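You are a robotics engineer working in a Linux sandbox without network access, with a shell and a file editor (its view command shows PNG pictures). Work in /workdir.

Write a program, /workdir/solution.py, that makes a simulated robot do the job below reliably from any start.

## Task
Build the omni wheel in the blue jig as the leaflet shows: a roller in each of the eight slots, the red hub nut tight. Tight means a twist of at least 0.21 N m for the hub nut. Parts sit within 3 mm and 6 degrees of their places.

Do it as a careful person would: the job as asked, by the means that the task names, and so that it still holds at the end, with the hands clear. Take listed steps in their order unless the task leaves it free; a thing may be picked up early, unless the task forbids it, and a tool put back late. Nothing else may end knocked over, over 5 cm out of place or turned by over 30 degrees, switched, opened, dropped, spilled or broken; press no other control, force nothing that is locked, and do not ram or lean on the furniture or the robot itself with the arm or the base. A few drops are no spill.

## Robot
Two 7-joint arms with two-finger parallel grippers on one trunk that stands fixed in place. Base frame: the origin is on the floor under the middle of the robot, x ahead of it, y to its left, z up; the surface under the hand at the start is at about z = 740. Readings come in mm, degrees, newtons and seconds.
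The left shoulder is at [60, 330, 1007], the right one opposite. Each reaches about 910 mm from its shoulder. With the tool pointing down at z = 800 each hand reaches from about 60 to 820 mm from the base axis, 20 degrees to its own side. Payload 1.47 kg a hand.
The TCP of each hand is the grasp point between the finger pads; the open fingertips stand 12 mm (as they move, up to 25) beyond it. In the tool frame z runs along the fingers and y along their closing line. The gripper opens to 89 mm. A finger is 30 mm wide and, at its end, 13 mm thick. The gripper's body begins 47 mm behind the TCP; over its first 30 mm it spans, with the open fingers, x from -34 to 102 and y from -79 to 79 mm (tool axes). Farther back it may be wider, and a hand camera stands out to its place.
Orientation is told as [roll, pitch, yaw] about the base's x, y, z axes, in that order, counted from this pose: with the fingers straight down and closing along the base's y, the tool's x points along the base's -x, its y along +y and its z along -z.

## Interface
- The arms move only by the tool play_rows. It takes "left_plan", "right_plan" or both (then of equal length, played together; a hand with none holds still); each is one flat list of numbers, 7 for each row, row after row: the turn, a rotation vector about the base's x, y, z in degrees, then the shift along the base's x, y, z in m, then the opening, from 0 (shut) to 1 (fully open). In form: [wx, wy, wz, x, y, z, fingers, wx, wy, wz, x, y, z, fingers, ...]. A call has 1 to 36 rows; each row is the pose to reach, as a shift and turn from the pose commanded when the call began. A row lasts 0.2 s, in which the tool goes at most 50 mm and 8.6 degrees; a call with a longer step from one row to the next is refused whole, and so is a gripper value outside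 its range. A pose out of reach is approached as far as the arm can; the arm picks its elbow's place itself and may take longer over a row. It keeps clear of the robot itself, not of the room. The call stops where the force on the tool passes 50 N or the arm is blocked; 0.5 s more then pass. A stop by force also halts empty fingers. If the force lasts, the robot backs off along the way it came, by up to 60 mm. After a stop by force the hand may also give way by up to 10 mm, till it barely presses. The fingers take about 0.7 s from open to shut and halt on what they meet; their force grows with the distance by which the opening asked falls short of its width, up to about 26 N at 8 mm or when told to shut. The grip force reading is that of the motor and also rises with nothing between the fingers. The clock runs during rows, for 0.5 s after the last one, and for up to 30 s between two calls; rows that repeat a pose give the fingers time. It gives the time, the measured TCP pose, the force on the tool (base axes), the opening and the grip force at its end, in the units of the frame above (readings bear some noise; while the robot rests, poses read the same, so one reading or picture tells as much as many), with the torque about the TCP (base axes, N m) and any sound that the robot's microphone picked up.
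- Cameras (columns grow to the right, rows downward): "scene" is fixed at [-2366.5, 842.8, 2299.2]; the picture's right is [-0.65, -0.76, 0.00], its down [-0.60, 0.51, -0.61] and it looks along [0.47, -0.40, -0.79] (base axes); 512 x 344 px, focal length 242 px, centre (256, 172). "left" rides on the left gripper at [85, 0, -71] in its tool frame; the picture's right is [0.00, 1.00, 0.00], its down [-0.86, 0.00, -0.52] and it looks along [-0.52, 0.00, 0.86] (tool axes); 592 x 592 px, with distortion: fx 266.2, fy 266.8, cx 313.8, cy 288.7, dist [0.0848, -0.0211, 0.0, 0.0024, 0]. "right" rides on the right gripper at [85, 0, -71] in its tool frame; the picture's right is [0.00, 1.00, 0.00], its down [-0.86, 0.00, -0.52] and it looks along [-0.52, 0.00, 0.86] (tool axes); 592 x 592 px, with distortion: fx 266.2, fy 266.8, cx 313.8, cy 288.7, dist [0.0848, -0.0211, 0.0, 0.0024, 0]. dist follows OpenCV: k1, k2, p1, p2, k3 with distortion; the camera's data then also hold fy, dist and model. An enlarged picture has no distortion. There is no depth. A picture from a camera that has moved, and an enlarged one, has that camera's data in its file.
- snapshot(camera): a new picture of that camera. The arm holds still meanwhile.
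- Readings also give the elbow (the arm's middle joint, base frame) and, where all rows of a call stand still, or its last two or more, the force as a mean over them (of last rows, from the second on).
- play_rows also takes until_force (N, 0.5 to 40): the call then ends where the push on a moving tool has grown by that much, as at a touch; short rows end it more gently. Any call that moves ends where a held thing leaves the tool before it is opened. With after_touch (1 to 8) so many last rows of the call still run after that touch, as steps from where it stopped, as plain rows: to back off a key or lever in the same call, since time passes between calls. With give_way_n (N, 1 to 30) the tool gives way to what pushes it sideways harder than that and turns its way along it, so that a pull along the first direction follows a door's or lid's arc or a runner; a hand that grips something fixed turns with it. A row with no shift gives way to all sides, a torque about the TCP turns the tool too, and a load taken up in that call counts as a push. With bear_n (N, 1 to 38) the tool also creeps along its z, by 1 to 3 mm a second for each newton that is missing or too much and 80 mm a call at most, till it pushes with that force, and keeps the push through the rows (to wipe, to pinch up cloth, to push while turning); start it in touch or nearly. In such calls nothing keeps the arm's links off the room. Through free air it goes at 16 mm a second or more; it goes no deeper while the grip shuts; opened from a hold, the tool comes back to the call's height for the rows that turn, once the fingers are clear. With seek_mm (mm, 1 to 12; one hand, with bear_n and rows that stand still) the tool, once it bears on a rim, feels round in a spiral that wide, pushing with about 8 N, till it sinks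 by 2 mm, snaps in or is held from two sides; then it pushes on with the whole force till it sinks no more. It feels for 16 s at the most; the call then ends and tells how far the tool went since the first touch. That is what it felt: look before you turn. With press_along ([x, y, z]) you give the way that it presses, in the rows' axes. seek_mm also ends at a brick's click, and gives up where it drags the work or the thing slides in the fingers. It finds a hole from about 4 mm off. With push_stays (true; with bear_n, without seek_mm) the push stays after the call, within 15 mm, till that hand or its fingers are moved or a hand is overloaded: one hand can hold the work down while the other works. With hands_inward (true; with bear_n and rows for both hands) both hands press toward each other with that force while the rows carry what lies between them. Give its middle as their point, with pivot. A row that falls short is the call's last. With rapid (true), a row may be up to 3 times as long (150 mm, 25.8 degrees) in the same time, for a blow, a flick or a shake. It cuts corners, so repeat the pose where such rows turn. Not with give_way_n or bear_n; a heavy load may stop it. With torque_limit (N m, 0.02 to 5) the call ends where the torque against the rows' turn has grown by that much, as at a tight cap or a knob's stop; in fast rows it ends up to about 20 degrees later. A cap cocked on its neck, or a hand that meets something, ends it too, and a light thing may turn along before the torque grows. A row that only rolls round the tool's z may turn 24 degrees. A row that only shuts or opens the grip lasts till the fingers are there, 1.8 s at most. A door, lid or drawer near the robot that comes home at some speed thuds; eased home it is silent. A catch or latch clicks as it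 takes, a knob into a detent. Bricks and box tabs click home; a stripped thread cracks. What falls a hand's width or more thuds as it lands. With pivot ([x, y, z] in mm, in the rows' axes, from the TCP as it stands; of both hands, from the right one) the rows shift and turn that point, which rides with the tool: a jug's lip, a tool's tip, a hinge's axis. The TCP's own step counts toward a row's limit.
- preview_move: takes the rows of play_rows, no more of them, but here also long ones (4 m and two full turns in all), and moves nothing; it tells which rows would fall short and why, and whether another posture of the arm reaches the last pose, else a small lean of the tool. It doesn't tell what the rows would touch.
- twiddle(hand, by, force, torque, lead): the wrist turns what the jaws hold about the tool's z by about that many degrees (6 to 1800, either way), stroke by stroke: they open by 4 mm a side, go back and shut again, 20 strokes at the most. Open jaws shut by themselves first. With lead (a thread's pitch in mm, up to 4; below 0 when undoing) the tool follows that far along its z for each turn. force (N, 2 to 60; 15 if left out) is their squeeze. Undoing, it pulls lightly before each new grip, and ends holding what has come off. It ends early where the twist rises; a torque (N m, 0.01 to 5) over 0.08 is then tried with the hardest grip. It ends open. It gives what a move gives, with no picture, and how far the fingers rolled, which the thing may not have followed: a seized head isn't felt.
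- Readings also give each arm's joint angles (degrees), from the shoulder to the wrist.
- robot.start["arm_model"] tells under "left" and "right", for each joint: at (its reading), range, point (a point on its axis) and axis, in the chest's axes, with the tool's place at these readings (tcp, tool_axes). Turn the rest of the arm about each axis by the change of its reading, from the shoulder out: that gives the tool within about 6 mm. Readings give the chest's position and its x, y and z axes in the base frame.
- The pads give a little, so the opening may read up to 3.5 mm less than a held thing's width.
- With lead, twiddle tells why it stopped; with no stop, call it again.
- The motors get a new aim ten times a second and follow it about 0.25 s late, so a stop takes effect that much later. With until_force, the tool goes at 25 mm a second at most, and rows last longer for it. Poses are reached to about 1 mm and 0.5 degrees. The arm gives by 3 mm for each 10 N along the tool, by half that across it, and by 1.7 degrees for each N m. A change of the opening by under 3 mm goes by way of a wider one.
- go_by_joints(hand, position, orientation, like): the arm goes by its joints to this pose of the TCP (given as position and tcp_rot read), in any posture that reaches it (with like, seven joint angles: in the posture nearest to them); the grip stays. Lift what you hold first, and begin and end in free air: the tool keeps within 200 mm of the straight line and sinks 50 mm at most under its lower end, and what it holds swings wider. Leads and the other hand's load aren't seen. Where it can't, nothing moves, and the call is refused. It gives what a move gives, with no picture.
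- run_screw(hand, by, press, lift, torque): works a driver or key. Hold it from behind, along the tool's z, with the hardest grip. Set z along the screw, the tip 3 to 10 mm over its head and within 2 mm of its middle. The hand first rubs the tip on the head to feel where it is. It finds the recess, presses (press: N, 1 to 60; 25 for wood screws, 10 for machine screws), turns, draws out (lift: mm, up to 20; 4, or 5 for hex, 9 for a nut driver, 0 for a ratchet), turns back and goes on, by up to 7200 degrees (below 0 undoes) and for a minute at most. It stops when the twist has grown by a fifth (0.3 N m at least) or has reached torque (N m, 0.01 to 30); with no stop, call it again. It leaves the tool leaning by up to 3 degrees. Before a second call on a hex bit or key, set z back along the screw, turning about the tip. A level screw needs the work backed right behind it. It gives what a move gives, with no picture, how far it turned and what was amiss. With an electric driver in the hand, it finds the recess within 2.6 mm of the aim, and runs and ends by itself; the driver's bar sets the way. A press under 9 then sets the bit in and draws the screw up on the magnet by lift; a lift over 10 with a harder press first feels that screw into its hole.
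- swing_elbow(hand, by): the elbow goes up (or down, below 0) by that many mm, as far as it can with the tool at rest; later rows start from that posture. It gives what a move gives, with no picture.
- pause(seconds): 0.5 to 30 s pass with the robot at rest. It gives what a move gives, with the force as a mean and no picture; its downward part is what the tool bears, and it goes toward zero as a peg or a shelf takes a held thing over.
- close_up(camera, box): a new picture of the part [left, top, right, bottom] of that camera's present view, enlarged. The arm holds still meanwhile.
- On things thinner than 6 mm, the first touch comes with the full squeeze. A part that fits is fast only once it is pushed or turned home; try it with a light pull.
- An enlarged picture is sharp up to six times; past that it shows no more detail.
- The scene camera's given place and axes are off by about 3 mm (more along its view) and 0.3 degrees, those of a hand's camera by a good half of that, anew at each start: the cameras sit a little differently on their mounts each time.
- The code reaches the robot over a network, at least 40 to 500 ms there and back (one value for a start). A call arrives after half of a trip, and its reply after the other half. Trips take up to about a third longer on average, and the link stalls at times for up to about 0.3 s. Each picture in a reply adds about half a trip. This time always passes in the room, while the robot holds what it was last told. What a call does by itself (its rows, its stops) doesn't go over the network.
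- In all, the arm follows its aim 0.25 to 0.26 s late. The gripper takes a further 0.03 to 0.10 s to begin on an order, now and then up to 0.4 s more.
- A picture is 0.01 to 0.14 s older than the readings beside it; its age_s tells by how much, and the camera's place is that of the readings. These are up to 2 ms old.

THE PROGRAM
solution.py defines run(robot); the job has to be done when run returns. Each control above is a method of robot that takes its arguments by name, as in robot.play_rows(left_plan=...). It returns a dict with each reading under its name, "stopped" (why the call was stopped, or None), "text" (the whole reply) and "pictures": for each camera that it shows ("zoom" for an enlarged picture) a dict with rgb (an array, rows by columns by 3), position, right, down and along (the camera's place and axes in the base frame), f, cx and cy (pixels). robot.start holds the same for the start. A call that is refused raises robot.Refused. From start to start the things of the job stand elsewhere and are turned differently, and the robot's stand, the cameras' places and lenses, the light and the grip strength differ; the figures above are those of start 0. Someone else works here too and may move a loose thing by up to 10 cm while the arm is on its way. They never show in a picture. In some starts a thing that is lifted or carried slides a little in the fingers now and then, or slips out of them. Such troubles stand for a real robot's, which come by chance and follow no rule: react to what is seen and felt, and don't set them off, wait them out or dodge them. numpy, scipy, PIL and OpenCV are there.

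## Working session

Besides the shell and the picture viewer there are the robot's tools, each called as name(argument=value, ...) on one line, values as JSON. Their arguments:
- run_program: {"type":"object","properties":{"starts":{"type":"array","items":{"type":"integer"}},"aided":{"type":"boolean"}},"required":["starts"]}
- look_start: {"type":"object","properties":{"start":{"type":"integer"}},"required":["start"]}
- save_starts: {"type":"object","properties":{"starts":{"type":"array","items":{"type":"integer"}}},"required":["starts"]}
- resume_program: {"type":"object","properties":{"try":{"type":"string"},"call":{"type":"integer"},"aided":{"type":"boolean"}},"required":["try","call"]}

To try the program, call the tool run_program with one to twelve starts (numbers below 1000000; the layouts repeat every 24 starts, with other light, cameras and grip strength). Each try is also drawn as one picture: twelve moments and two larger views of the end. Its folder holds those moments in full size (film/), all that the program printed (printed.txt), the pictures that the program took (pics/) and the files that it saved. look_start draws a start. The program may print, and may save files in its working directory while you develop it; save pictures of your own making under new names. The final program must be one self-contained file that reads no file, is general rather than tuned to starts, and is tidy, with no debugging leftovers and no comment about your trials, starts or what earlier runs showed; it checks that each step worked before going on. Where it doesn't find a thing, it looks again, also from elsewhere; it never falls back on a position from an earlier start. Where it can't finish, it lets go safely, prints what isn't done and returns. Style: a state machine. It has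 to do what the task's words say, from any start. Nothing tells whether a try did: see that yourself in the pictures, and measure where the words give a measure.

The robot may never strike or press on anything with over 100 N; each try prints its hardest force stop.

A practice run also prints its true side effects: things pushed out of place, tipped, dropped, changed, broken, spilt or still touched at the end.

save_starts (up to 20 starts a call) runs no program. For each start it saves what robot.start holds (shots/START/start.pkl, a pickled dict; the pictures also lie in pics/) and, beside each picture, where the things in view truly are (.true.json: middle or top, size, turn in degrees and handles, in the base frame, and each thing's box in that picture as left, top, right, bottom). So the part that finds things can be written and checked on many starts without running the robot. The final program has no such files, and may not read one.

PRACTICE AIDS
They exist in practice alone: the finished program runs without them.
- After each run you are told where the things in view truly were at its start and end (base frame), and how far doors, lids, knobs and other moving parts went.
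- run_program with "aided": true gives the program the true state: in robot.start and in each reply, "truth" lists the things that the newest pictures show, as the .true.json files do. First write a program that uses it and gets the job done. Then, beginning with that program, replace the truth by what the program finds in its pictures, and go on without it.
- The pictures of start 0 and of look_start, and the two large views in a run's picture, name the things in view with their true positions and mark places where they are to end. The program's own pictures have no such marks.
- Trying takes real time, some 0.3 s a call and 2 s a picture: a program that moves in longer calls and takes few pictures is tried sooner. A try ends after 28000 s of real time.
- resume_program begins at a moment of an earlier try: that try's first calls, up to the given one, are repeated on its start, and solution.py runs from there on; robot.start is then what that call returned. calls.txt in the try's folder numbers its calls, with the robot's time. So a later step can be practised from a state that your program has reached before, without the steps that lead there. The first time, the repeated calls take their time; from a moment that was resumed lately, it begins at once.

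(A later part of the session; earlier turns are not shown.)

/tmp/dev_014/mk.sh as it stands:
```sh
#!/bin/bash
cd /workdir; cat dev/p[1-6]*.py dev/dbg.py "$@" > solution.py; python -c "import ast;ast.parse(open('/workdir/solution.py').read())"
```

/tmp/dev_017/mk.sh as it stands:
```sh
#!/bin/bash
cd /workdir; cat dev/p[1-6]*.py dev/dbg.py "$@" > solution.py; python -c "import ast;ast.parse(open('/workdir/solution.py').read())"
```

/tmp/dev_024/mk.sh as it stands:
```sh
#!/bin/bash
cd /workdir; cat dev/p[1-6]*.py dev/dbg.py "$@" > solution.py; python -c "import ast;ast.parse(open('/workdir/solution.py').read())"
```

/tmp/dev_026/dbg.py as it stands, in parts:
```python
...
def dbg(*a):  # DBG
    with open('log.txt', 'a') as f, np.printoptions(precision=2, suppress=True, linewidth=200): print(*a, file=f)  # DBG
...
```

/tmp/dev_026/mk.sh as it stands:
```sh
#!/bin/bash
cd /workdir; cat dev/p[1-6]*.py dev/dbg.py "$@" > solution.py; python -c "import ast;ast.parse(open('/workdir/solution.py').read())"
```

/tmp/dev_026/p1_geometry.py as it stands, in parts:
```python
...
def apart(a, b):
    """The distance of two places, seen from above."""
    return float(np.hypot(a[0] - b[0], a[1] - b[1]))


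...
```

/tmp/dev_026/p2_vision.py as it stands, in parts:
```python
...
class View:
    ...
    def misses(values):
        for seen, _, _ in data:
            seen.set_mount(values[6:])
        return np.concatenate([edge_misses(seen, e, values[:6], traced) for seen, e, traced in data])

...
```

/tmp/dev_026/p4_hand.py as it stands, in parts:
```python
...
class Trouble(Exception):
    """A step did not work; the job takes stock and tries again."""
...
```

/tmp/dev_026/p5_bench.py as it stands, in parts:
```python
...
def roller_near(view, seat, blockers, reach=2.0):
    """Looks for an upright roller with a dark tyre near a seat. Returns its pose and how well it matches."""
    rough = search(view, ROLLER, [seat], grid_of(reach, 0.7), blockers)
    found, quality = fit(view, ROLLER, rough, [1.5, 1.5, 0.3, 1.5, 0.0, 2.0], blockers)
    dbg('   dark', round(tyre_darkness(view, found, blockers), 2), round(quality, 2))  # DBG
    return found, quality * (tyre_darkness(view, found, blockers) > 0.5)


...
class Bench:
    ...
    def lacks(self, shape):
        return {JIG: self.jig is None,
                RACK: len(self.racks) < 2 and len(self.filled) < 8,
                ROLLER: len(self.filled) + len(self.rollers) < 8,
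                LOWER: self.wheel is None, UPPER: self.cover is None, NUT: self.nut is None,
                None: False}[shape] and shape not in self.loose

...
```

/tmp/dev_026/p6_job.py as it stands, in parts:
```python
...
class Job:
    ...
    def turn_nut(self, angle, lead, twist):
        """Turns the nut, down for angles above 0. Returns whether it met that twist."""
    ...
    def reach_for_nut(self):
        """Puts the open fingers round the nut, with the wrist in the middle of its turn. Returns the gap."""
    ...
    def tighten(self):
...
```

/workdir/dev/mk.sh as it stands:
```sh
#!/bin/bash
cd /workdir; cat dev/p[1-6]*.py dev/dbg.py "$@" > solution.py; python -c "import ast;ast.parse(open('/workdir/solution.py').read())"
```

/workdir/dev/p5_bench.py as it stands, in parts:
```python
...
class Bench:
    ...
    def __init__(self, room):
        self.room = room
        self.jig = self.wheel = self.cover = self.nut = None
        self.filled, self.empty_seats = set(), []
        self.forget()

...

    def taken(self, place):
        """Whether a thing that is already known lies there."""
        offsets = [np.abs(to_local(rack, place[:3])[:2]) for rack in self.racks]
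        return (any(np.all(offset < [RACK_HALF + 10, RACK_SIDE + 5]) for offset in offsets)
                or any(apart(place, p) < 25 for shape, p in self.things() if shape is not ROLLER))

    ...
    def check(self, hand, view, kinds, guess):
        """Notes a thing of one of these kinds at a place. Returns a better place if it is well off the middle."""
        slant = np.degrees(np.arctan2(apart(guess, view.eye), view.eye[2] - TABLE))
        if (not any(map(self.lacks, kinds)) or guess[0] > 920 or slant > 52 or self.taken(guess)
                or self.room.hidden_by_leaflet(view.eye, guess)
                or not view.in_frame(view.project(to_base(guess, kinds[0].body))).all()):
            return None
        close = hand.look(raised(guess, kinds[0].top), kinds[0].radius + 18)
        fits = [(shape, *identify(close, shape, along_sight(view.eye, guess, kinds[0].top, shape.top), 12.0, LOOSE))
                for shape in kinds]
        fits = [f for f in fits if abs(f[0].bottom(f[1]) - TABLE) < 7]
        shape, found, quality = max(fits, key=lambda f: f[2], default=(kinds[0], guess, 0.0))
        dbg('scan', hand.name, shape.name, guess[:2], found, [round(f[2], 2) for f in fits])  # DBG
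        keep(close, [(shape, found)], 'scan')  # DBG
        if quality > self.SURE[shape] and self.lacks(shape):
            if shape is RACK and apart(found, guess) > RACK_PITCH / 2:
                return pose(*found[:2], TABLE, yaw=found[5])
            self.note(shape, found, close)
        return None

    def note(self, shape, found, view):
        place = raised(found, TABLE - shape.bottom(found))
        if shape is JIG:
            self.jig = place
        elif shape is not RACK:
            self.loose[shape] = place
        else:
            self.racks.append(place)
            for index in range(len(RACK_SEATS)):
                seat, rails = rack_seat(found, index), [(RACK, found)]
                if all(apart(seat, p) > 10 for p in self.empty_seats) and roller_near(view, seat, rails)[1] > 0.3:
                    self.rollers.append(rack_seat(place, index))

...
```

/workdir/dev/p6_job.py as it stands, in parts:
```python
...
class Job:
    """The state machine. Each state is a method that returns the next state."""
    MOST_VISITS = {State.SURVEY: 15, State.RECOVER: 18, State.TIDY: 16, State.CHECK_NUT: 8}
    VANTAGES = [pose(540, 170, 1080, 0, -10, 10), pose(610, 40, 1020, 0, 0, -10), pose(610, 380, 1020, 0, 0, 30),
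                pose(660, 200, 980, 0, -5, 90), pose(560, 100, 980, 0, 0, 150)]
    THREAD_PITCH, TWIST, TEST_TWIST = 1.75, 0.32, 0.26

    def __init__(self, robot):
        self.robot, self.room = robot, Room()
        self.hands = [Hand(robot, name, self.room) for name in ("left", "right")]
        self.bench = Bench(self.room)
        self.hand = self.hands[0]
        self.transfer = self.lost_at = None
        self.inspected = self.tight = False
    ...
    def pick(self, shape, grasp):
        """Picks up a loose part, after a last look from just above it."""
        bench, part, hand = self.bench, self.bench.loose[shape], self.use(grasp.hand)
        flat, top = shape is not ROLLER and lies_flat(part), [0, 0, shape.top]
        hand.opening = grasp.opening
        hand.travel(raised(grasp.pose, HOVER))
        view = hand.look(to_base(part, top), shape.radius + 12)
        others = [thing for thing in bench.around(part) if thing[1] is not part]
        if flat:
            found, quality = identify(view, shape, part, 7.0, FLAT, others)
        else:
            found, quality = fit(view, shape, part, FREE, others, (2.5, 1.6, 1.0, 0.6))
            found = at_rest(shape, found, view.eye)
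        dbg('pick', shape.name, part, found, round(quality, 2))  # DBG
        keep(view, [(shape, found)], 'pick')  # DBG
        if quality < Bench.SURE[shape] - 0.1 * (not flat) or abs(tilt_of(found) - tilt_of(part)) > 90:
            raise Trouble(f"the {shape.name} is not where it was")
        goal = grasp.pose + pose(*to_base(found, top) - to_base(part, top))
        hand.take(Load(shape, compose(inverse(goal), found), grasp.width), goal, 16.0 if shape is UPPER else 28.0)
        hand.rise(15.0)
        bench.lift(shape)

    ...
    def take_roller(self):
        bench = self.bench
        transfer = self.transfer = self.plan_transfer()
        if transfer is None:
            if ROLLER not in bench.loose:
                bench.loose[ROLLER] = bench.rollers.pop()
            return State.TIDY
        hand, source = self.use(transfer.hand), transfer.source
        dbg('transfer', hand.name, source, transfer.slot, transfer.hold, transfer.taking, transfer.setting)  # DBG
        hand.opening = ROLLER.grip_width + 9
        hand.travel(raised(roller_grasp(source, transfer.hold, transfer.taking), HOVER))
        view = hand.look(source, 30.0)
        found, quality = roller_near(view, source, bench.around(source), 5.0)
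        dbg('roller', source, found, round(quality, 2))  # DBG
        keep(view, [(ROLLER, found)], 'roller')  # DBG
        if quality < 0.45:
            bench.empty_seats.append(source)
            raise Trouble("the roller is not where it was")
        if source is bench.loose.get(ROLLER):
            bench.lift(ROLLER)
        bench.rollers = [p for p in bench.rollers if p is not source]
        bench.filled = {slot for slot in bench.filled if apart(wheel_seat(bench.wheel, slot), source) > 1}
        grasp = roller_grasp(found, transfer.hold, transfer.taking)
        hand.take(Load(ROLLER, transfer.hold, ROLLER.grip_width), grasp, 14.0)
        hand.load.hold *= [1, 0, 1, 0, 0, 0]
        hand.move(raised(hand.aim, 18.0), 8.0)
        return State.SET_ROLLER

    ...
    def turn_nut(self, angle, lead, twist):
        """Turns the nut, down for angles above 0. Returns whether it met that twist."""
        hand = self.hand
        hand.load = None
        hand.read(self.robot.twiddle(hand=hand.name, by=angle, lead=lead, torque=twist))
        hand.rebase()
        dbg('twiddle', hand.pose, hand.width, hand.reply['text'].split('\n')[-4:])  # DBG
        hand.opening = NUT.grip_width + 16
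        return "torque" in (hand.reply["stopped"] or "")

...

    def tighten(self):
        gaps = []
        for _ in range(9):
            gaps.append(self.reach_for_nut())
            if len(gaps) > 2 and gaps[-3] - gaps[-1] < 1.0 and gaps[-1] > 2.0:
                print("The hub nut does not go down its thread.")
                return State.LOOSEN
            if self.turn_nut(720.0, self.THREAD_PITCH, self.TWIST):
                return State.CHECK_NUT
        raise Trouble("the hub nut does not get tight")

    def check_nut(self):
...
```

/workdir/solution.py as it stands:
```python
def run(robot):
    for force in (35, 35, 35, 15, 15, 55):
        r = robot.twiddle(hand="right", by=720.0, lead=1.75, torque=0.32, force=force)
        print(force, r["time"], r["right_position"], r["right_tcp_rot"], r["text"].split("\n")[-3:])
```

resume_program(try="026_start51", call=207)

```text
start 51: the program ran to its end; ended at 440 s after 6 calls; force stops 0; side effects: none; picture: runs/027_start51/film.png
truly, at the start (base frame, mm): lower spoke plate middle [638.0, -67.0, 766.0], turned 85.0 degrees; upper spoke plate middle [802.0, -72.0, 748.0], turned -116.0 degrees; wheel roller middle [606.0, -271.0, 761.0], turned -16.0 degrees; wheel roller middle [594.0, -314.0, 761.0], turned -16.0 degrees; wheel roller middle [582.0, -356.0, 761.0], turned -16.0 degrees; wheel roller middle [569.0, -398.0, 761.0], turned -16.0 degrees; wheel roller middle [747.0, -355.0, 761.0], turned 3.0 degrees; wheel roller middle [749.0, -399.0, 761.0], turned 3.0 degrees; wheel roller middle [751.0, -443.0, 761.0], turned 3.0 degrees; wheel roller middle [753.0, -487.0, 761.0], turned 3.0 degrees; hub nut middle [700.0, 304.0, 746.0], turned 25.0 degrees;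 orange ball middle [699.0, 121.0, 765.0], turned 136.0 degrees; ball dish middle [699.0, 121.0, 749.0], turned -128.0 degrees; roller rack middle [588.0, -335.0, 751.0], turned -106.0 degrees
truly, at the end (base frame, mm): lower spoke plate middle [680.0, -150.0, 789.0], turned 89.0 degrees; upper spoke plate middle [804.0, -71.0, 748.0], turned -116.0 degrees; wheel roller middle [680.0, -109.0, 783.0], turned -1.0 degrees; wheel roller middle [679.0, -193.0, 783.0], turned -1.0 degrees; wheel roller middle [650.0, -180.0, 783.0], turned -46.0 degrees; wheel roller middle [651.0, -121.0, 783.0], turned 44.0 degrees; wheel roller middle [709.0, -181.0, 783.0], turned 44.0 degrees; wheel roller middle [638.0, -150.0, 783.0], turned -92.0 degrees; wheel roller middle [722.0, -152.0, 783.0], turned 90.0 degrees; hub nut middle [551.0, 156.0, 746.0], turned 13.0 degrees; roller rack middle [586.0, -333.0, 751.0], turned -107.0 degrees; orange ball middle [699.0, 121.0, 765.0], turned 136.0 degrees; ball dish middle [699.0, 121.0, 749.0], turned -128.0 degrees; roller rack middle [747.0, -420.0, 751.0], turned -87.0 degrees; leaflet middle [990.0, -76.0, 873.0], turned -89.0 degrees; ball dish middle [770.0, 770.0, 749.0], turned -90.0 degrees
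35 429.6 [679.7, -147.8, 855.8] [-0.7, 0.1, 43.9] ['fingers rolled: 0.0', 'strokes: 0', 'stopped: the jaws are shut, and hold nothing']
35 431.7 [679.7, -147.8, 855.8] [-0.7, 0.1, 43.9] ['fingers rolled: 0.0', 'strokes: 0', 'stopped: the jaws are shut, and hold nothing']
35 433.8 [679.7, -147.8, 855.8] [-0.7, 0.1, 43.9] ['fingers rolled: 0.0', 'strokes: 0', 'stopped: the jaws are shut, and hold nothing']
15 435.9 [679.7, -147.8, 855.8] [-0.7, 0.1, 43.9] ['fingers rolled: 0.0', 'strokes: 0', 'stopped: the jaws are shut, and hold nothing']
15 438.0 [679.7, -147.8, 855.8] [-0.7, 0.1, 43.9] ['fingers rolled: 0.0', 'strokes: 0', 'stopped: the jaws are shut, and hold nothing']
55 440.1 [679.7, -147.8, 855.8] [-0.7, 0.1, 43.9] ['fingers rolled: 0.0', 'strokes: 0', 'stopped: the jaws are shut, and hold nothing']
```

```bash
cd /workdir; python - <<'EOF'
import sys; sys.path.insert(0,'dev'); from ed import *
sub("THREAD_PITCH, TWIST, TEST_TWIST = 1.75, 0.32, 0.26", "THREAD_PITCH, SQUEEZE, TWIST, TEST_TWIST = 1.75, 35.0, 0.32, 0.26")
sub("by=angle, lead=lead, torque=twist))", "by=angle, lead=lead, force=self.SQUEEZE, torque=twist))")
sub('''    def tighten(self):
        gaps = []
''','''    def tighten(self):
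        """Runs the nut down two turns at a time, until it meets the twist or must have reached the hub."""
        gaps = []
''')
sub('''            if self.turn_nut(720.0, self.THREAD_PITCH, self.TWIST):
                return State.CHECK_NUT
        raise Trouble("the hub nut does not get tight")
''','''            if self.turn_nut(720.0, self.THREAD_PITCH, self.TWIST) or gaps[-1] < 1.7 * self.THREAD_PITCH:
                return State.CHECK_NUT
        raise Trouble("the hub nut does not come down to the hub")
''')
sub("self.filled, self.empty_seats = set(), []", "self.filled, self.misses = set(), []")
sub('''    def taken(self, place):
''','''    def missed(self, shape, place):
        """Whether a part that seemed to lie there was not found so from nearby."""
        return any(other is shape and apart(place, p) < 10 for other, p in self.misses)

    def taken(self, place):
''')
sub("if quality > self.SURE[shape] and self.lacks(shape):", "if quality > self.SURE[shape] and self.lacks(shape) and not self.missed(shape, found):")
sub("if all(apart(seat, p) > 10 for p in self.empty_seats) and roller_near(view, seat, rails)[1] > 0.3:",
    "if not self.missed(ROLLER, seat) and roller_near(view, seat, rails)[1] > 0.3:")
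sub("bench.empty_seats.append(source)", "bench.misses.append((ROLLER, source))")
sub('''            raise Trouble(f"the {shape.name} is not where it was")
''','''            bench.misses.append((shape, part))
            raise Trouble(f"the {shape.name} is not where it was")
''')
sub("State.TIDY: 16, State.CHECK_NUT: 8}", "State.TIDY: 16, State.TIGHTEN: 8}")
EOF
cat > /tmp/x_tw.py <<'EOF'

_check = Job.check_nut
def _more(self):
    if not getattr(self, 'probed', False):
        self.probed = True
        for force in (35.0, 35.0, 15.0):
            self.reach_for_nut()
            self.SQUEEZE = force
            dbg('probe', force)
            self.turn_nut(360.0, self.THREAD_PITCH, self.TWIST)
        self.SQUEEZE = 35.0
    return _check(self)
Job.check_nut = _more
EOF
dev/mk.sh /tmp/x_tw.py
```

```text
(no output)
```

run_program(starts=[57,51,55,41])

```text
start 57: the program ran to its end; ended at 784 s after 255 calls; force stops 0; side effects: none; picture: runs/028_start57/film.png
truly, at the start (base frame, mm): lower spoke plate middle [764.0, 253.0, 766.0], turned 4.0 degrees; upper spoke plate middle [560.0, 98.0, 748.0], turned -49.0 degrees; wheel roller middle [583.0, -134.0, 761.0], turned 16.0 degrees; wheel roller middle [595.0, -176.0, 761.0], turned 16.0 degrees; wheel roller middle [607.0, -219.0, 761.0], turned 16.0 degrees; wheel roller middle [619.0, -261.0, 761.0], turned 16.0 degrees; wheel roller middle [797.0, -86.0, 761.0], turned -30.0 degrees; wheel roller middle [775.0, -124.0, 761.0], turned -30.0 degrees; wheel roller middle [753.0, -162.0, 761.0], turned -30.0 degrees; wheel roller middle [731.0, -201.0, 761.0], turned -30.0 degrees; hub nut middle [706.0, 151.0, 746.0], turned -154.0 degrees; roller rack middle [601.0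, -198.0, 751.0], turned -74.0 degrees
truly, at the end (base frame, mm): lower spoke plate middle [680.0, 50.0, 789.0], turned -2.0 degrees; upper spoke plate middle [680.0, 50.0, 794.0], turned -47.0 degrees; wheel roller middle [679.0, 8.0, 783.0], turned -2.0 degrees; wheel roller middle [638.0, 51.0, 783.0], turned 88.0 degrees; wheel roller middle [651.0, 80.0, 783.0], turned 43.0 degrees; wheel roller middle [722.0, 49.0, 783.0], turned 88.0 degrees; wheel roller middle [709.0, 20.0, 783.0], turned -137.0 degrees; wheel roller middle [710.0, 79.0, 783.0], turned -47.0 degrees; wheel roller middle [650.0, 21.0, 783.0], turned -47.0 degrees; wheel roller middle [681.0, 91.0, 783.0], turned -2.0 degrees; hub nut middle [680.0, 50.0, 808.0], turned -149.0 degrees; orange ball middle [693.0, 402.0, 765.0], turned 179.0 degrees; ball dish middle [693.0, 402.0, 749.0], turned -86.0 degrees
TAKE_LOWER: the lower plate is not where it was
TAKE_ROLLER: the right arm did not get through: stopped in row 6 (right hand): the held thing left the tool; the commanded pose is now the measured one
The wheel is built and its nut is tight.

start 51: the program ran to its end; ended at 746 s after 241 calls; force stops 0; side effects: none; picture: runs/028_start51/film.png
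truly, at the start (base frame, mm): lower spoke plate middle [638.0, -67.0, 766.0], turned 85.0 degrees; upper spoke plate middle [802.0, -72.0, 748.0], turned -116.0 degrees; wheel roller middle [606.0, -271.0, 761.0], turned -16.0 degrees; wheel roller middle [594.0, -314.0, 761.0], turned -16.0 degrees; wheel roller middle [582.0, -356.0, 761.0], turned -16.0 degrees; wheel roller middle [569.0, -398.0, 761.0], turned -16.0 degrees; wheel roller middle [747.0, -355.0, 761.0], turned 3.0 degrees; wheel roller middle [749.0, -399.0, 761.0], turned 3.0 degrees; wheel roller middle [751.0, -443.0, 761.0], turned 3.0 degrees; wheel roller middle [753.0, -487.0, 761.0], turned 3.0 degrees; hub nut middle [700.0, 304.0, 746.0], turned 25.0 degrees; orange ball middle [699.0, 121.0, 765.0], turned 136.0 degrees; ball dish middle [699.0, 121.0, 749.0], turned -128.0 degrees; roller rack middle [588.0, -335.0, 751.0], turned -106.0 degrees
truly, at the end (base frame, mm): lower spoke plate middle [680.0, -150.0, 789.0], turned 88.0 degrees; upper spoke plate middle [680.0, -150.0, 794.0], turned -137.0 degrees; wheel roller middle [679.0, -192.0, 783.0], turned -2.0 degrees; wheel roller middle [681.0, -108.0, 783.0], turned -2.0 degrees; wheel roller middle [650.0, -179.0, 783.0], turned -47.0 degrees; wheel roller middle [651.0, -120.0, 783.0], turned 43.0 degrees; wheel roller middle [709.0, -180.0, 783.0], turned 43.0 degrees; wheel roller middle [638.0, -150.0, 783.0], turned -92.0 degrees; hub nut middle [680.0, -150.0, 808.0], turned -14.0 degrees; ball dish middle [770.0, 770.0, 749.0], turned -90.0 degrees; roller rack middle [587.0, -334.0, 751.0], turned -107.0 degrees; roller rack middle [748.0, -421.0, 751.0], turned -87.0 degrees
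TIDY: the fingers did not close on the hub nut
The wheel is built and its nut is tight.

start 55: the program ran to its end; ended at 683 s after 225 calls; force stops 0; side effects: none; picture: runs/028_start55/film.png
truly, at the start (base frame, mm): lower spoke plate middle [590.0, -54.0, 766.0], turned -44.0 degrees; upper spoke plate middle [593.0, 114.0, 748.0], turned -143.0 degrees; wheel roller middle [551.0, -260.0, 761.0], turned 4.0 degrees; wheel roller middle [555.0, -304.0, 761.0], turned 4.0 degrees; wheel roller middle [558.0, -348.0, 761.0], turned 4.0 degrees; wheel roller middle [561.0, -392.0, 761.0], turned 4.0 degrees; wheel roller middle [801.0, -192.0, 761.0], turned -24.0 degrees; wheel roller middle [783.0, -232.0, 761.0], turned -24.0 degrees; wheel roller middle [766.0, -273.0, 761.0], turned -24.0 degrees; wheel roller middle [748.0, -313.0, 761.0], turned -24.0 degrees; hub nut middle [721.0, 192.0, 746.0], turned -75.0 degrees; roller rack middle [556.0, -326.0, 751.0], turned -86.0 degrees; roller rack middle [774.0, -253.0, 751.0], turned -114.0 degrees
truly, at the end (base frame, mm): lower spoke plate middle [680.0, -100.0, 789.0], turned -2.0 degrees; upper spoke plate middle [680.0, -100.0, 794.0], turned -137.0 degrees; wheel roller middle [681.0, -58.0, 783.0], turned -2.0 degrees; wheel roller middle [679.0, -142.0, 783.0], turned -2.0 degrees; wheel roller middle [709.0, -131.0, 783.0], turned 43.0 degrees; wheel roller middle [651.0, -70.0, 783.0], turned 43.0 degrees; wheel roller middle [638.0, -99.0, 783.0], turned -92.0 degrees; wheel roller middle [650.0, -129.0, 783.0], turned -47.0 degrees; hub nut middle [680.0, -100.0, 808.0], turned -117.0 degrees; ball dish middle [770.0, 820.0, 749.0], turned -90.0 degrees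; roller rack middle [556.0, -326.0, 751.0], turned -86.0 degrees
The wheel is built and its nut is tight.

start 41: the program ran to its end; ended at 645 s after 201 calls; force stops 0; side effects: none; picture: runs/028_start41/film.png
truly, at the start (base frame, mm): lower spoke plate middle [590.0, 158.0, 766.0], turned 103.0 degrees; upper spoke plate middle [802.0, 162.0, 748.0], turned 168.0 degrees; wheel roller middle [649.0, -219.0, 761.0], turned -15.0 degrees; wheel roller middle [638.0, -261.0, 761.0], turned -15.0 degrees; wheel roller middle [626.0, -304.0, 761.0], turned -15.0 degrees; wheel roller middle [615.0, -346.0, 761.0], turned -15.0 degrees; wheel roller middle [762.0, -195.0, 761.0], turned 6.0 degrees; wheel roller middle [766.0, -239.0, 761.0], turned 6.0 degrees; wheel roller middle [771.0, -282.0, 761.0], turned 6.0 degrees; wheel roller middle [776.0, -326.0, 761.0], turned 6.0 degrees; hub nut middle [570.0, 253.0, 746.0], turned 71.0 degrees; roller rack middle [632.0, -283.0, 751.0], turned -105.0 degrees
truly, at the end (base frame, mm): lower spoke plate middle [680.0, 0.0, 789.0], turned 88.0 degrees; upper spoke plate middle [680.0, 0.0, 794.0], turned 178.0 degrees; wheel roller middle [679.0, -42.0, 783.0], turned -2.0 degrees; wheel roller middle [638.0, 1.0, 783.0], turned -91.0 degrees; wheel roller middle [710.0, 28.0, 783.0], turned -47.0 degrees; wheel roller middle [680.0, 41.0, 783.0], turned -2.0 degrees; wheel roller middle [651.0, 30.0, 783.0], turned 43.0 degrees; wheel roller middle [709.0, -30.0, 783.0], turned 43.0 degrees; wheel roller middle [722.0, -2.0, 783.0], turned 88.0 degrees; hub nut middle [680.0, 0.0, 808.0], turned 33.0 degrees; ball dish middle [770.0, 920.0, 749.0], turned -90.0 degrees
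The wheel is built and its nut is tight.
```

```bash
cd /workdir; for r in runs/028_*; do echo "== $r"; grep -E "^twiddle|^probe|^nut|torque_limit|TROUBLE" $r/log.txt | sed -E "s/\['chest.*('fingers rolled)/\1/; s/err \[.*T \[/T [/" | cut -c1-200; done
```

```text
== runs/028_start41
twiddle [679.6   0.7 838.    0.8   0.7 159. ] 47.3 'fingers rolled: 360.0', 'strokes: 4']
nut [680.57  -0.36 810.75   0.09   0.37  22.02] 0.93 gap 8.75
twiddle [679.6  -0.4 836.4  -0.7  -0.2 141.7] 47.6 'fingers rolled: 720.0', 'strokes: 6']
nut [680.33  -0.52 807.23   0.38   0.5   23.35] 0.95 gap 5.23
twiddle [680.   -0.4 831.8   0.    0.3 142.9] 47.6 'fingers rolled: 720.0', 'strokes: 6']
nut [680.47  -0.6  803.89   0.38   0.39  23.93] 0.95 gap 1.88
twiddle [679.7  -0.8 830.9  -0.7  -0.1 108.4] 47.3 'fingers rolled: 442.0', 'strokes: 5', 'stopped: the twist at the wrist rose to the torque asked for']
nut [680.35  -0.87 802.56   0.08   0.19   7.22] 0.91 gap 0.56
probe 35.0
twiddle [680.5  -0.6 829.5   0.   -0.1 107.3] 47.3 'fingers rolled: 32.0', 'strokes: 2', 'stopped: the twist at the wrist rose to the torque asked for']
nut [680.55  -0.48 802.07   0.31   0.31   5.38] 0.92 gap 0.07
probe 35.0
twiddle [680.   -0.6 829.9  -0.3  -0.1 106.7] 46.4 'fingers rolled: 32.0', 'strokes: 2', 'stopped: the twist at the wrist rose to the torque asked for']
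nut [680.31  -0.97 802.18   0.15   0.23   6.12] 0.92 gap 0.18
probe 15.0
twiddle [680.   -0.9 830.3  -0.2   0.   85.3] 46.3 'fingers rolled: 52.0', 'strokes: 2', 'stopped: the twist at the wrist rose to the torque asked for']
nut [680.2   -0.72 801.88   0.48   0.06   5.74] 0.92 gap -0.12
  #198 634.9 l [680.2  -0.7 830.3   0.1   0.  136. ] T [-0.02, 0.03, -0.01] w 31.2 J [26, 58, 3, 50, -2, 71] {'torque_limit': 0.26} ['stopped in row 8 (left hand): the torque grew by the amount asked;
== runs/028_start51
TROUBLE the fingers did not close on the hub nut
twiddle [ 680.  -149.1  837.3    0.1   -0.2 -336.4] 47.3 'fingers rolled: 360.0', 'strokes: 3']
nut [ 679.39 -150.54  811.32   -0.14    0.16    7.2 ] 0.96 gap 9.08
twiddle [ 679.4 -149.8  836.7    0.1    0.7 -172.8] 47.7 'fingers rolled: 720.0', 'strokes: 6']
nut [ 679.93 -150.54  807.51    0.15    0.25    8.37] 0.94 gap 5.27
twiddle [ 679.9 -150.1  832.8    0.4    0.1 -171.8] 47.7 'fingers rolled: 720.0', 'strokes: 6']
nut [ 680.29 -150.48  804.27    0.12    0.09    9.84] 0.95 gap 2.04
twiddle [ 679.8 -150.   828.6    0.2   -0.4 -169.8] 47.4 'fingers rolled: 720.0', 'strokes: 6']
nut [ 680.15 -150.26  802.27    0.08    0.1    19.44] 0.95 gap 0.04
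probe 35.0
twiddle [ 680.  -150.   829.     0.1   -0.1 -340.8] 47.4 'fingers rolled: 360.0', 'strokes: 3']
nut [ 679.98 -150.11  802.17   -0.1    -0.28   17.93] 0.93 gap -0.07
probe 35.0
twiddle [ 680.  -150.4  829.5   -0.2    0.4 -161.7] 47.4 'fingers rolled: 360.0', 'strokes: 4']
nut [ 680.31 -150.25  802.32    0.05    0.03   16.9 ] 0.95 gap 0.08
probe 15.0
twiddle [ 679.6 -150.2  830.3    0.5   -0.2 -163.1] 47.4 'fingers rolled: 360.0', 'strokes: 4']
nut [ 680.29 -150.22  802.38    0.1     0.07   16.05] 0.95 gap 0.15
  #238 738.0 r [ 679.6 -150.9  829.7    0.     0.3 -184.1] T [-0.06, -0.02, 0.07] w 31.3 J [12, 42, 5, 79, -4, 58] {'torque_limit': 0.26} ['stopped in row 4 (right hand): the torque grew by the amount
== runs/028_start55
twiddle [ 680.3 -100.3  838.7    0.5   -0.3 -339.5] 47.0 'fingers rolled: 360.0', 'strokes: 3']
nut [ 679.81 -100.41  810.68   -0.08   -0.41   24.7 ] 0.92 gap 9.1
twiddle [ 679.9 -100.   836.2    0.     0.1 -336.1] 47.0 'fingers rolled: 720.0', 'strokes: 5']
nut [ 679.44 -100.35  807.38    0.01   -0.27   24.87] 0.98 gap 5.81
twiddle [ 680.6  -99.8  832.6    0.6    0.2 -335.2] 47.0 'fingers rolled: 720.0', 'strokes: 5']
nut [ 679.66 -100.3   803.76   -0.06   -0.24   25.33] 0.95 gap 2.19
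twiddle [ 680.4  -98.9  829.6    0.1    0.1 -334.3] 46.8 'fingers rolled: 720.0', 'strokes: 5']
nut [ 679.5  -100.27  801.95    0.05   -0.25    6.79] 0.92 gap 0.37
probe 35.0
twiddle [ 680.2  -99.9  828.9    0.3   -0.4 -172.9] 47.1 'fingers rolled: 360.0', 'strokes: 4']
nut [680.62 -99.96 802.    -0.13   0.41   5.13] 0.96 gap 0.43
probe 35.0
twiddle [ 680.7  -99.4  828.7   -0.1   -0.4 -324.3] 47.1 'fingers rolled: 360.0', 'strokes: 3']
nut [ 679.74 -100.31  801.84    0.14   -0.42    3.77] 0.95 gap 0.27
probe 15.0
twiddle [ 679.6  -99.9  829.5    0.3    0.2 -159. ] 46.9 'fingers rolled: 234.0', 'strokes: 5', 'stopped: the twist at the wrist rose to the torque asked for']
nut [680.67 -99.5  802.17  -0.14  -0.03   4.33] 0.92 gap 0.59
  #222 674.0 r [ 681.3 -100.   829.7    0.    -0.2 -165.9] T [-0.01, -0.02, 0.07] w 30.6 J [15, 46, 8, 72, -6, 61] {'torque_limit': 0.26} ['stopped in row 10 (right hand): the torque grew by the amoun
== runs/028_start57
TROUBLE the lower plate is not where it was
TROUBLE the right arm did not get through: stopped in row 6 (right hand): the held thing left the tool; the commanded pose is now the measured one
twiddle [680.9  50.1 837.6  -0.1   0.  152.6] 47.2 'fingers rolled: 360.0', 'strokes: 4']
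nut [680.47  49.45 811.21   0.15   0.27  20.58] 0.93 gap 9.07
twiddle [680.7  50.  836.5  -0.2   0.1  -9.8] 47.2 'fingers rolled: 720.0', 'strokes: 5']
nut [679.77  49.53 807.63  -0.18  -0.55  20.16] 0.93 gap 5.49
twiddle [679.4  49.7 833.1  -0.3  -0.1 -10.3] 47.2 'fingers rolled: 720.0', 'strokes: 5']
nut [679.48  49.91 804.18  -0.11  -0.32  20.34] 0.96 gap 2.04
twiddle [678.9  49.  829.9   0.7   0.1  -9. ] 46.9 'fingers rolled: 720.0', 'strokes: 5']
nut [679.46  49.77 802.6    0.09  -0.37   3.96] 0.92 gap 0.46
probe 35.0
twiddle [679.7  49.7 829.2  -0.3  -0.4 153.9] 47.3 'fingers rolled: 360.0', 'strokes: 4']
nut [680.47  49.59 802.6    0.09   0.34   1.86] 0.94 gap 0.46
probe 35.0
twiddle [680.2  49.4 828.7  -0.4  -0.2 152.7] 47.3 'fingers rolled: 360.0', 'strokes: 4']
nut [680.57  49.45 802.36   0.07   0.34   0.82] 0.94 gap 0.22
probe 15.0
twiddle [680.   49.7 830.    0.   -0.1 150.7] 47.3 'fingers rolled: 360.0', 'strokes: 4']
nut [680.52  49.57 802.56   0.15   0.3    0.36] 0.96 gap 0.42
  #252 775.4 l [680.9  49.3 830.1   0.   -0.1 130.6] T [-0.01, 0.05, 0.01] w 31.0 J [22, 51, 3, 63, -3, 65] {'torque_limit': 0.26} ['stopped in row 3 (left hand): the torque grew by the amount asked; 
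```

```bash
cd /workdir; awk '/STATE TIDY/{f=1} f' runs/028_start51/log.txt | cut -c1-220 | head -50
```

```text
STATE TIDY 169
tidy hub nut [704.08 303.59 740.    -0.     0.    25.36] ('left', array([704.08, 303.59, 766.88,   0.  ,   0.  , 177.55]))
  #170 338.2 r [ 501.3 -674.9 1000.     0.     0.  -232.9] err [ 0.4 -1.8  0.1  0.4  0.1 -0.2] F [-0.1 -0.9  1.3] T [-0.01, 0.0, -0.01] w 40.1 J [8, 28, -60, 89, 24, 77]  
  #171 343.3 l [704.1 303.6 808.9   0.    0.  177.6] err [-0.5  0.8 -0.7 -0.1 -0.2  0. ] F [-0.4  0.7 -0.1] T [0.01, -0.03, 0.02] w 41.1 J [13, 45, -16, 79, 13, 57]  
pick hub nut [704.08 303.59 740.    -0.     0.    25.36] [700.82 304.06 740.3    0.     0.    24.89] 0.95
  #173 345.5 l [700.8 304.1 795.2   0.    0.  177.6] err [-0.  -0.4 -0.1 -0.1 -0.2  0. ] F [ 0.2 -0.3 -0.8] T [-0.02, 0.03, 0.0] w 41.1 J [13, 45, -15, 80, 13, 55]  
  #174 347.8 l [700.8 304.1 767.2   0.    0.  177.6] err [ 0.7  0.1  0.1 -0.1  0.3  0. ] F [0.3 0.9 1. ] T [0.0, 0.03, -0.03] w 41.1 J [13, 48, -15, 81, 14, 51] {'until_force': 5.0} 
  #175 349.3 l [701.1 304.1 767.2  -0.    0.1 177.6] err [ 0.4 -0.3  0.2  0.2  0.2  0. ] F [-0.4  0.7 -0.7] T [-0.02, 0.0, 0.0] w 0.1 J [13, 48, -15, 81, 14, 51]  
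  #176 350.9 l [701.2 304.  767.3   0.    0.2 177.6] err [ 0.3 -0.2  0.1  0.2  0.1  0. ] F [ 0.2 -0.5  0.7] T [-0.02, 0.02, 0.03] w 41.7 J [13, 48, -15, 81, 14, 51]  
TROUBLE the fingers did not close on the hub nut
STATE RECOVER 176
  #178 355.2 l [701.5 303.7 857.5   0.2   0.3 177.6] err [ 1.1 -1.   0.1  0.   0.   0. ] F [-0.1 -0.4 -0.2] T [-0.01, -0.01, 0.01] w 41.7 J [13, 40, -16, 78, 12, 62]  
STATE SURVEY 178
  #179 359.2 l [621.2 236.4 968.8   0.1  -4.9  93.8] err [-1.5  1.2  0.5 -0.3 -0.1  0.1] F [ 0.1 -0.4 -0.4] T [0.0, 0.04, -0.01] w 88.8 J [13, 19, -2, 91, -4, 70]  
  #180 362.9 l [ 540.  170. 1080.    0.  -10.   10.] err [-0.3 -2.1 -0.4  0.2  0.  -0.2] F [ 0.2 -0.9  1.1] T [0.01, -0.02, 0.0] w 88.8 J [13, -1, 7, 102, -5, 70]  
leaflet [895.36 -78.   740.     0.     0.     1.  ]
scan left hub nut [741.56 263.14] [740.41 262.71 739.32   0.     0.    21.73] [0.87]
STATE INSPECT 184
  #185 374.9 l [ 501.3  674.7 1000.     0.     0.   128. ] err [ 0.1  1.8  0.   0.1 -0.2  0. ] F [-0.2  0.3 -0.2] T [-0.01, 0.0, 0.02] w 88.8 J [-19, 18, -22, 89, 7, 73]  
  #186 378.0 r [ 728.1 -196.8  883.6    0.    -0.   -43.8] err [-0.5 -0.3 -0.1 -0.2  0.1  0.3] F [ 0.8  0.8 -0.2] T [0.01, -0.02, 0.0] w 88.8 J [16, 49, -10, 58, 8, 73]  
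cover [ 679.85 -149.76  786.05    0.02    0.18   45.52] [ 679.91 -149.53  786.24    0.      0.     45.47] 0.88
STATE TAKE_NUT 187
fetch hub nut None
STATE TIDY 187
tidy hub nut [740.41 262.71 740.     0.     0.    21.73] ('left', array([740.41, 262.71, 766.88,   0.  ,   0.  , 164.63]))
  #188 388.4 r [ 501.3 -674.9 1000.     0.     0.  -128. ] err [ 0.7  0.4 -1.9  0.   0.   0. ] F [ 1.   0.9 -0.3] T [0.03, 0.04, -0.01] w 88.8 J [-5, 20, -39, 90, 13, 74]  
  #189 393.1 l [740.4 262.7 808.9   0.    0.  164.6] err [-2.4 -0.  -1.1 -0.1  0.3  0.1] F [0.  0.1 0.4] T [0.02, 0.02, 0.03] w 41.1 J [13, 53, -13, 64, 11, 62]  
pick hub nut [740.41 262.71 740.     0.     0.    21.73] [738.39 262.34 740.4    0.     0.    21.68] 0.94
  #191 395.5 l [738.4 262.3 795.3   0.    0.  164.6] err [ 1.2 -1.  -0.3  0.1 -0.3  0.1] F [-0.1  0.9  0.2] T [0.04, -0.01, 0.03] w 41.1 J [13, 55, -12, 62, 11, 63]  
  #192 397.7 l [738.4 262.3 767.3   0.    0.  164.6] err [ 2.4  0.4  1.4 -0.1  0.1  0.1] F [ 0.4 -0.9 -0.4] T [0.03, 0.0, -0.01] w 41.1 J [13, 57, -12, 63, 12, 59] {'until_force': 5.0} 
  #193 398.7 l [738.4 262.3 767.3   0.    0.  164.6] err [ 1.3  0.1  0.3 -0.1  0.1  0.1] F [-0.2  0.3  0. ] T [-0.03, -0.02, 0.0] w 41.1 J [13, 57, -12, 64, 12, 59] {'until_force': 5.0} 
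  #194 400.3 l [738.8 262.4 767.4  -0.    0.  164.7] err [ 1.   0.1  0.1 -0.1  0.1  0. ] F [ 0.8 -0.1  0.5] T [0.03, 0.01, -0.01] w 31.2 J [13, 57, -12, 64, 12, 59]  
  #195 401.9 l [739.1 262.4 782.4  -0.1   0.1 164.7] err [-0.2 -0.3 -0.1 -0.   0.   0. ] F [-0.3  0.4 -0.4] T [-0.03, 0.0, -0.02] w 31.2 J [13, 55, -12, 64, 11, 60]  
load hub nut [   1.3     0.45  -27.2    -0.02    0.14 -143.02] -> [   1.08   -0.1   -26.84    0.22    0.21 -143.24] 0.98
  #197 405.8 l [588.9 119.7 796.9   0.    0.3 165. ] err [-1.1  0.7  1.5 -0.1 -0.2 -0.3] F [0.3 0.1 0. ] T [-0.03, -0.02, 0.0] w 31.2 J [33, 31, -13, 104, 9, 45]  
  #198 408.9 l [588.9 119.7 758.9   0.    0.3 165. ] err [ 1.2 -0.2  8.5  0.1 -0.   0.1] F [-0.3 -0.2  0.8] T [0.02, -0.01, -0.04] w 31.2 J [32, 35, -12, 104, 10, 41] {'until_force': 2.5} ["stopped in row 12 (left hand):
put down [589.2  119.79 740.55  -0.04   0.03  21.85]
  #199 410.4 l [590.1 119.5 767.4   0.1   0.3 165.1] err [0.1 0.  0.  0.  0.  0. ] F [-1.  -0.7 -0.6] T [0.02, -0.02, -0.01] w 43.1 J [32, 35, -12, 104, 10, 41]  
  #200 412.2 l [590.2 119.5 809.4   0.1   0.3 165.1] err [ 0.2 -1.3  0.3  0.   0.1  0. ] F [ 0.1  0.  -0.2] T [-0.01, -0.01, 0.02] w 43.1 J [33, 30, -12, 103, 8, 46]  
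  #201 414.3 l [527.6 144.  861.8   0.   -0.  158.3] err [ 1.5 -1.4 -0.9  0.2 -0.1 -0. ] F [-0.3  0.5  0.2] T [0.04, 0.01, 0.01] w 89.0 J [33, 14, -12, 117, 4, 48]  
scan left hub nut [587.6  120.08] [588.9  119.5  740.52   0.     0.    21.39] [0.87]
STATE TAKE_NUT 203
fetch hub nut ('right', array([ 588.9 ,  119.5 ,  767.68,   -0.  ,   -0.  , -140.  ]))
  #204 420.7 l [ 501.3  674.7 1000.     0.     0.   218.1] err [-0.3  0.3 -0.8  0.1  0.   0.1] F [-0.3  0.2  0.6] T [0.01, 0.04, 0.02] w 89.0 J [-4, 20, -40, 90, 13, 74]  
  #205 427.2 r [ 588.9  119.5  809.7   -0.    -0.  -140. ] err [ 0.9  0.5  0.  -0.1  0.   0. ] F [ 0.1  0.2 -0.7] T [-0.01, 0.01, 0.0] w 47.9 J [48, 57, -14, 56, 13, 67]  
pick hub nut [588.9  119.5  740.     0.     0.    21.39] [589.07 119.97 740.28   0.     0.    21.81] 0.94
  #207 429.6 r [ 589.1  120.   796.    -0.    -0.  -140. ] err [-1.1 -0.6  0.1 -0.1  0.   0. ] F [ 0.  -0.5  0.3] T [-0.03, -0.03, -0.03] w 47.9 J [48, 58, -14, 58, 13, 65]  
  #208 432.0 r [ 589.1  120.   768.    -0.    -0.  -140. ] err [ 0.4 -0.5 -0.9 -0.1  0.   0. ] F [-0.8  0.  -0.1] T [0.0, -0.02, 0.0] w 47.9 J [47, 60, -14, 57, 13, 62] {'until_force': 5.0} 
  #209 433.4 r [ 589.3  119.8  767.6   -0.    -0.  -140. ] err [ 0.2 -0.3 -0.5 -0.1  0.   0. ] F [-0.2  0.6 -0.1] T [0.01, -0.01, -0.01] w 31.5 J [47, 60, -14, 57, 13, 62]  
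  #210 435.0 r [ 589.3  119.7  782.4   -0.1   -0.  -140. ] err [ 0.8  1.   0.2 -0.   0.   0. ] F [-0.3  0.1  0.4] T [-0.05, 0.02, 0.01] w 31.5 J [47, 60, -14, 57, 13, 64]  
```

```bash
cd /workdir; sed -i 's/THREAD_PITCH, SQUEEZE, TWIST, TEST_TWIST = 1.75, 35.0,/THREAD_PITCH, SQUEEZE, TWIST, TEST_TWIST = 1.75, 10.0,/' dev/p6_job.py; sed -i 's/(35.0, 35.0, 15.0)/(10.0, 10.0, 15.0)/; s/self.SQUEEZE = 35.0/self.SQUEEZE = 10.0/' /tmp/x_tw.py; dev/mk.sh /tmp/x_tw.py; grep -n "SQUEEZE" solution.py
```

```text
1577:    THREAD_PITCH, SQUEEZE, TWIST, TEST_TWIST = 1.75, 10.0, 0.32, 0.26
2012:        hand.read(self.robot.twiddle(hand=hand.name, by=angle, lead=lead, force=self.SQUEEZE, torque=twist))
2159:            self.SQUEEZE = force
2162:        self.SQUEEZE = 10.0
```

run_program(starts=[57,51,55,25,48])

```text
start 57: the program ran to its end; ended at 839 s after 265 calls; force stops 0; side effects: none; picture: runs/029_start57/film.png
truly, at the start (base frame, mm): lower spoke plate middle [764.0, 253.0, 766.0], turned 4.0 degrees; upper spoke plate middle [560.0, 98.0, 748.0], turned -49.0 degrees; wheel roller middle [583.0, -134.0, 761.0], turned 16.0 degrees; wheel roller middle [595.0, -176.0, 761.0], turned 16.0 degrees; wheel roller middle [607.0, -219.0, 761.0], turned 16.0 degrees; wheel roller middle [619.0, -261.0, 761.0], turned 16.0 degrees; wheel roller middle [797.0, -86.0, 761.0], turned -30.0 degrees; wheel roller middle [775.0, -124.0, 761.0], turned -30.0 degrees; wheel roller middle [753.0, -162.0, 761.0], turned -30.0 degrees; wheel roller middle [731.0, -201.0, 761.0], turned -30.0 degrees; hub nut middle [706.0, 151.0, 746.0], turned -154.0 degrees; roller rack middle [601.0, -198.0, 751.0], turned -74.0 degrees
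truly, at the end (base frame, mm): lower spoke plate middle [680.0, 50.0, 789.0], turned -2.0 degrees; upper spoke plate middle [680.0, 50.0, 794.0], turned -47.0 degrees; wheel roller middle [679.0, 8.0, 783.0], turned -2.0 degrees; wheel roller middle [638.0, 51.0, 783.0], turned 88.0 degrees; wheel roller middle [651.0, 80.0, 783.0], turned 43.0 degrees; wheel roller middle [722.0, 49.0, 783.0], turned -92.0 degrees; wheel roller middle [709.0, 19.0, 783.0], turned -137.0 degrees; wheel roller middle [710.0, 79.0, 783.0], turned -46.0 degrees; wheel roller middle [650.0, 21.0, 783.0], turned -47.0 degrees; wheel roller middle [681.0, 91.0, 783.0], turned -2.0 degrees; hub nut middle [680.0, 50.0, 808.0], turned -148.0 degrees; orange ball middle [693.0, 402.0, 765.0], turned 179.0 degrees; ball dish middle [693.0, 402.0, 749.0], turned -86.0 degrees
SET_ROLLER: the right arm did not get through: stopped in row 12 (right hand): the held thing left the tool; the commanded pose is now the measured one
TAKE_NUT: the left arm did not get through: stopped in row 5 (left hand): the held thing left the tool; the commanded pose is now the measured one
The wheel is built and its nut is tight.

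start 51: the program ran to its end; ended at 700 s after 224 calls; force stops 0; side effects: none; picture: runs/029_start51/film.png
truly, at the start (base frame, mm): lower spoke plate middle [638.0, -67.0, 766.0], turned 85.0 degrees; upper spoke plate middle [802.0, -72.0, 748.0], turned -116.0 degrees; wheel roller middle [606.0, -271.0, 761.0], turned -16.0 degrees; wheel roller middle [594.0, -314.0, 761.0], turned -16.0 degrees; wheel roller middle [582.0, -356.0, 761.0], turned -16.0 degrees; wheel roller middle [569.0, -398.0, 761.0], turned -16.0 degrees; wheel roller middle [747.0, -355.0, 761.0], turned 3.0 degrees; wheel roller middle [749.0, -399.0, 761.0], turned 3.0 degrees; wheel roller middle [751.0, -443.0, 761.0], turned 3.0 degrees; wheel roller middle [753.0, -487.0, 761.0], turned 3.0 degrees; hub nut middle [700.0, 304.0, 746.0], turned 25.0 degrees; orange ball middle [699.0, 121.0, 765.0], turned 136.0 degrees; ball dish middle [699.0, 121.0, 749.0], turned -128.0 degrees; roller rack middle [588.0, -335.0, 751.0], turned -106.0 degrees
truly, at the end (base frame, mm): lower spoke plate middle [680.0, -150.0, 789.0], turned 88.0 degrees; upper spoke plate middle [680.0, -150.0, 794.0], turned -92.0 degrees; wheel roller middle [679.0, -192.0, 783.0], turned -2.0 degrees; wheel roller middle [681.0, -109.0, 783.0], turned -2.0 degrees; wheel roller middle [650.0, -179.0, 783.0], turned -47.0 degrees; wheel roller middle [651.0, -120.0, 783.0], turned 43.0 degrees; wheel roller middle [709.0, -181.0, 783.0], turned 43.0 degrees; wheel roller middle [638.0, -149.0, 783.0], turned -92.0 degrees; hub nut middle [680.0, -150.0, 808.0], turned -26.0 degrees; ball dish middle [770.0, 770.0, 749.0], turned -90.0 degrees; roller rack middle [587.0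, -334.0, 751.0], turned -107.0 degrees; roller rack middle [748.0, -421.0, 751.0], turned -87.0 degrees
The wheel is built and its nut is tight.

start 55: the program ran to its end; ended at 697 s after 224 calls; force stops 0; side effects: none; picture: runs/029_start55/film.png
truly, at the start (base frame, mm): lower spoke plate middle [590.0, -54.0, 766.0], turned -44.0 degrees; upper spoke plate middle [593.0, 114.0, 748.0], turned -143.0 degrees; wheel roller middle [551.0, -260.0, 761.0], turned 4.0 degrees; wheel roller middle [555.0, -304.0, 761.0], turned 4.0 degrees; wheel roller middle [558.0, -348.0, 761.0], turned 4.0 degrees; wheel roller middle [561.0, -392.0, 761.0], turned 4.0 degrees; wheel roller middle [801.0, -192.0, 761.0], turned -24.0 degrees; wheel roller middle [783.0, -232.0, 761.0], turned -24.0 degrees; wheel roller middle [766.0, -273.0, 761.0], turned -24.0 degrees; wheel roller middle [748.0, -313.0, 761.0], turned -24.0 degrees; hub nut middle [721.0, 192.0, 746.0], turned -75.0 degrees; roller rack middle [556.0, -326.0, 751.0], turned -86.0 degrees; roller rack middle [774.0, -253.0, 751.0], turned -114.0 degrees
truly, at the end (base frame, mm): lower spoke plate middle [680.0, -100.0, 789.0], turned -2.0 degrees; upper spoke plate middle [680.0, -100.0, 794.0], turned -137.0 degrees; wheel roller middle [681.0, -58.0, 783.0], turned -2.0 degrees; wheel roller middle [679.0, -142.0, 783.0], turned -1.0 degrees; wheel roller middle [651.0, -70.0, 783.0], turned 43.0 degrees; wheel roller middle [722.0, -101.0, 783.0], turned -92.0 degrees; wheel roller middle [638.0, -99.0, 783.0], turned -92.0 degrees; wheel roller middle [710.0, -71.0, 783.0], turned -47.0 degrees; wheel roller middle [650.0, -129.0, 783.0], turned -47.0 degrees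; hub nut middle [680.0, -100.0, 808.0], turned -117.0 degrees; ball dish middle [770.0, 820.0, 749.0], turned -90.0 degrees; roller rack middle [556.0, -326.0, 751.0], turned -86.0 degrees
The wheel is built and its nut is tight.

start 25: the program ran to its end; ended at 972 s after 274 calls; force stops 0; side effects: none; picture: runs/029_start25/film.png
truly, at the start (base frame, mm): lower spoke plate middle [592.0, 6.0, 766.0], turned -51.0 degrees; upper spoke plate middle [632.0, 226.0, 748.0], turned 103.0 degrees; wheel roller middle [586.0, -275.0, 761.0], turned -17.0 degrees; wheel roller middle [573.0, -317.0, 761.0], turned -17.0 degrees; wheel roller middle [560.0, -359.0, 761.0], turned -17.0 degrees; wheel roller middle [547.0, -401.0, 761.0], turned -17.0 degrees; wheel roller middle [709.0, -280.0, 761.0], turned -11.0 degrees; wheel roller middle [700.0, -323.0, 761.0], turned -11.0 degrees; wheel roller middle [692.0, -366.0, 761.0], turned -11.0 degrees; wheel roller middle [683.0, -410.0, 761.0], turned -11.0 degrees; hub nut middle [740.0, 43.0, 746.0], turned 1.0 degrees; roller rack middle [566.0, -339.0, 751.0], turned -107.0 degrees; roller rack middle [696.0, -345.0, 751.0], turned -101.0 degrees; leaflet middle [877.0, -119.0, 873.0], turned -89.0 degrees
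truly, at the end (base frame, mm): lower spoke plate middle [680.0, -100.0, 789.0], turned -92.0 degrees; upper spoke plate middle [680.0, -101.0, 794.0], turned 88.0 degrees; wheel roller middle [710.0, -72.0, 783.0], turned -47.0 degrees; wheel roller middle [651.0, -70.0, 783.0], turned 43.0 degrees; wheel roller middle [638.0, -100.0, 783.0], turned -92.0 degrees; wheel roller middle [681.0, -59.0, 783.0], turned -2.0 degrees; wheel roller middle [650.0, -129.0, 783.0], turned -47.0 degrees; wheel roller middle [722.0, -102.0, 783.0], turned -92.0 degrees; hub nut middle [680.0, -100.0, 808.0], turned 121.0 degrees; roller rack middle [566.0, -338.0, 751.0], turned -107.0 degrees
SET_ROLLER: the right arm did not get through: stopped in row 16 (right hand): the held thing left the tool; the commanded pose is now the measured one
The wheel is built and its nut is tight.

start 48: the program ran to its end; ended at 634 s after 202 calls; force stops 0; side effects: none; picture: runs/029_start48/film.png
truly, at the start (base frame, mm): lower spoke plate middle [581.0, -4.0, 766.0], turned -58.0 degrees; upper spoke plate middle [581.0, 156.0, 748.0], turned 59.0 degrees; wheel roller middle [538.0, -123.0, 761.0], turned 7.0 degrees; wheel roller middle [544.0, -167.0, 761.0], turned 7.0 degrees; wheel roller middle [549.0, -211.0, 761.0], turned 7.0 degrees; wheel roller middle [555.0, -254.0, 761.0], turned 7.0 degrees; wheel roller middle [666.0, -126.0, 761.0], turned 13.0 degrees; wheel roller middle [676.0, -169.0, 761.0], turned 13.0 degrees; wheel roller middle [686.0, -212.0, 761.0], turned 13.0 degrees; wheel roller middle [696.0, -255.0, 761.0], turned 13.0 degrees; roller rack middle [546.0, -189.0, 751.0], turned -83.0 degrees; roller rack middle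 [681.0, -191.0, 751.0], turned -77.0 degrees
truly, at the end (base frame, mm): lower spoke plate middle [680.0, 50.0, 789.0], turned -92.0 degrees; upper spoke plate middle [680.0, 50.0, 794.0], turned 44.0 degrees; wheel roller middle [679.0, 8.0, 783.0], turned -2.0 degrees; wheel roller middle [649.0, 21.0, 783.0], turned -46.0 degrees; wheel roller middle [710.0, 79.0, 783.0], turned -47.0 degrees; wheel roller middle [638.0, 50.0, 783.0], turned 89.0 degrees; wheel roller middle [651.0, 80.0, 783.0], turned 43.0 degrees; wheel roller middle [681.0, 91.0, 783.0], turned -2.0 degrees; wheel roller middle [722.0, 49.0, 783.0], turned 89.0 degrees; hub nut middle [680.0, 50.0, 808.0], turned -119.0 degrees
The wheel is built and its nut is tight.
```

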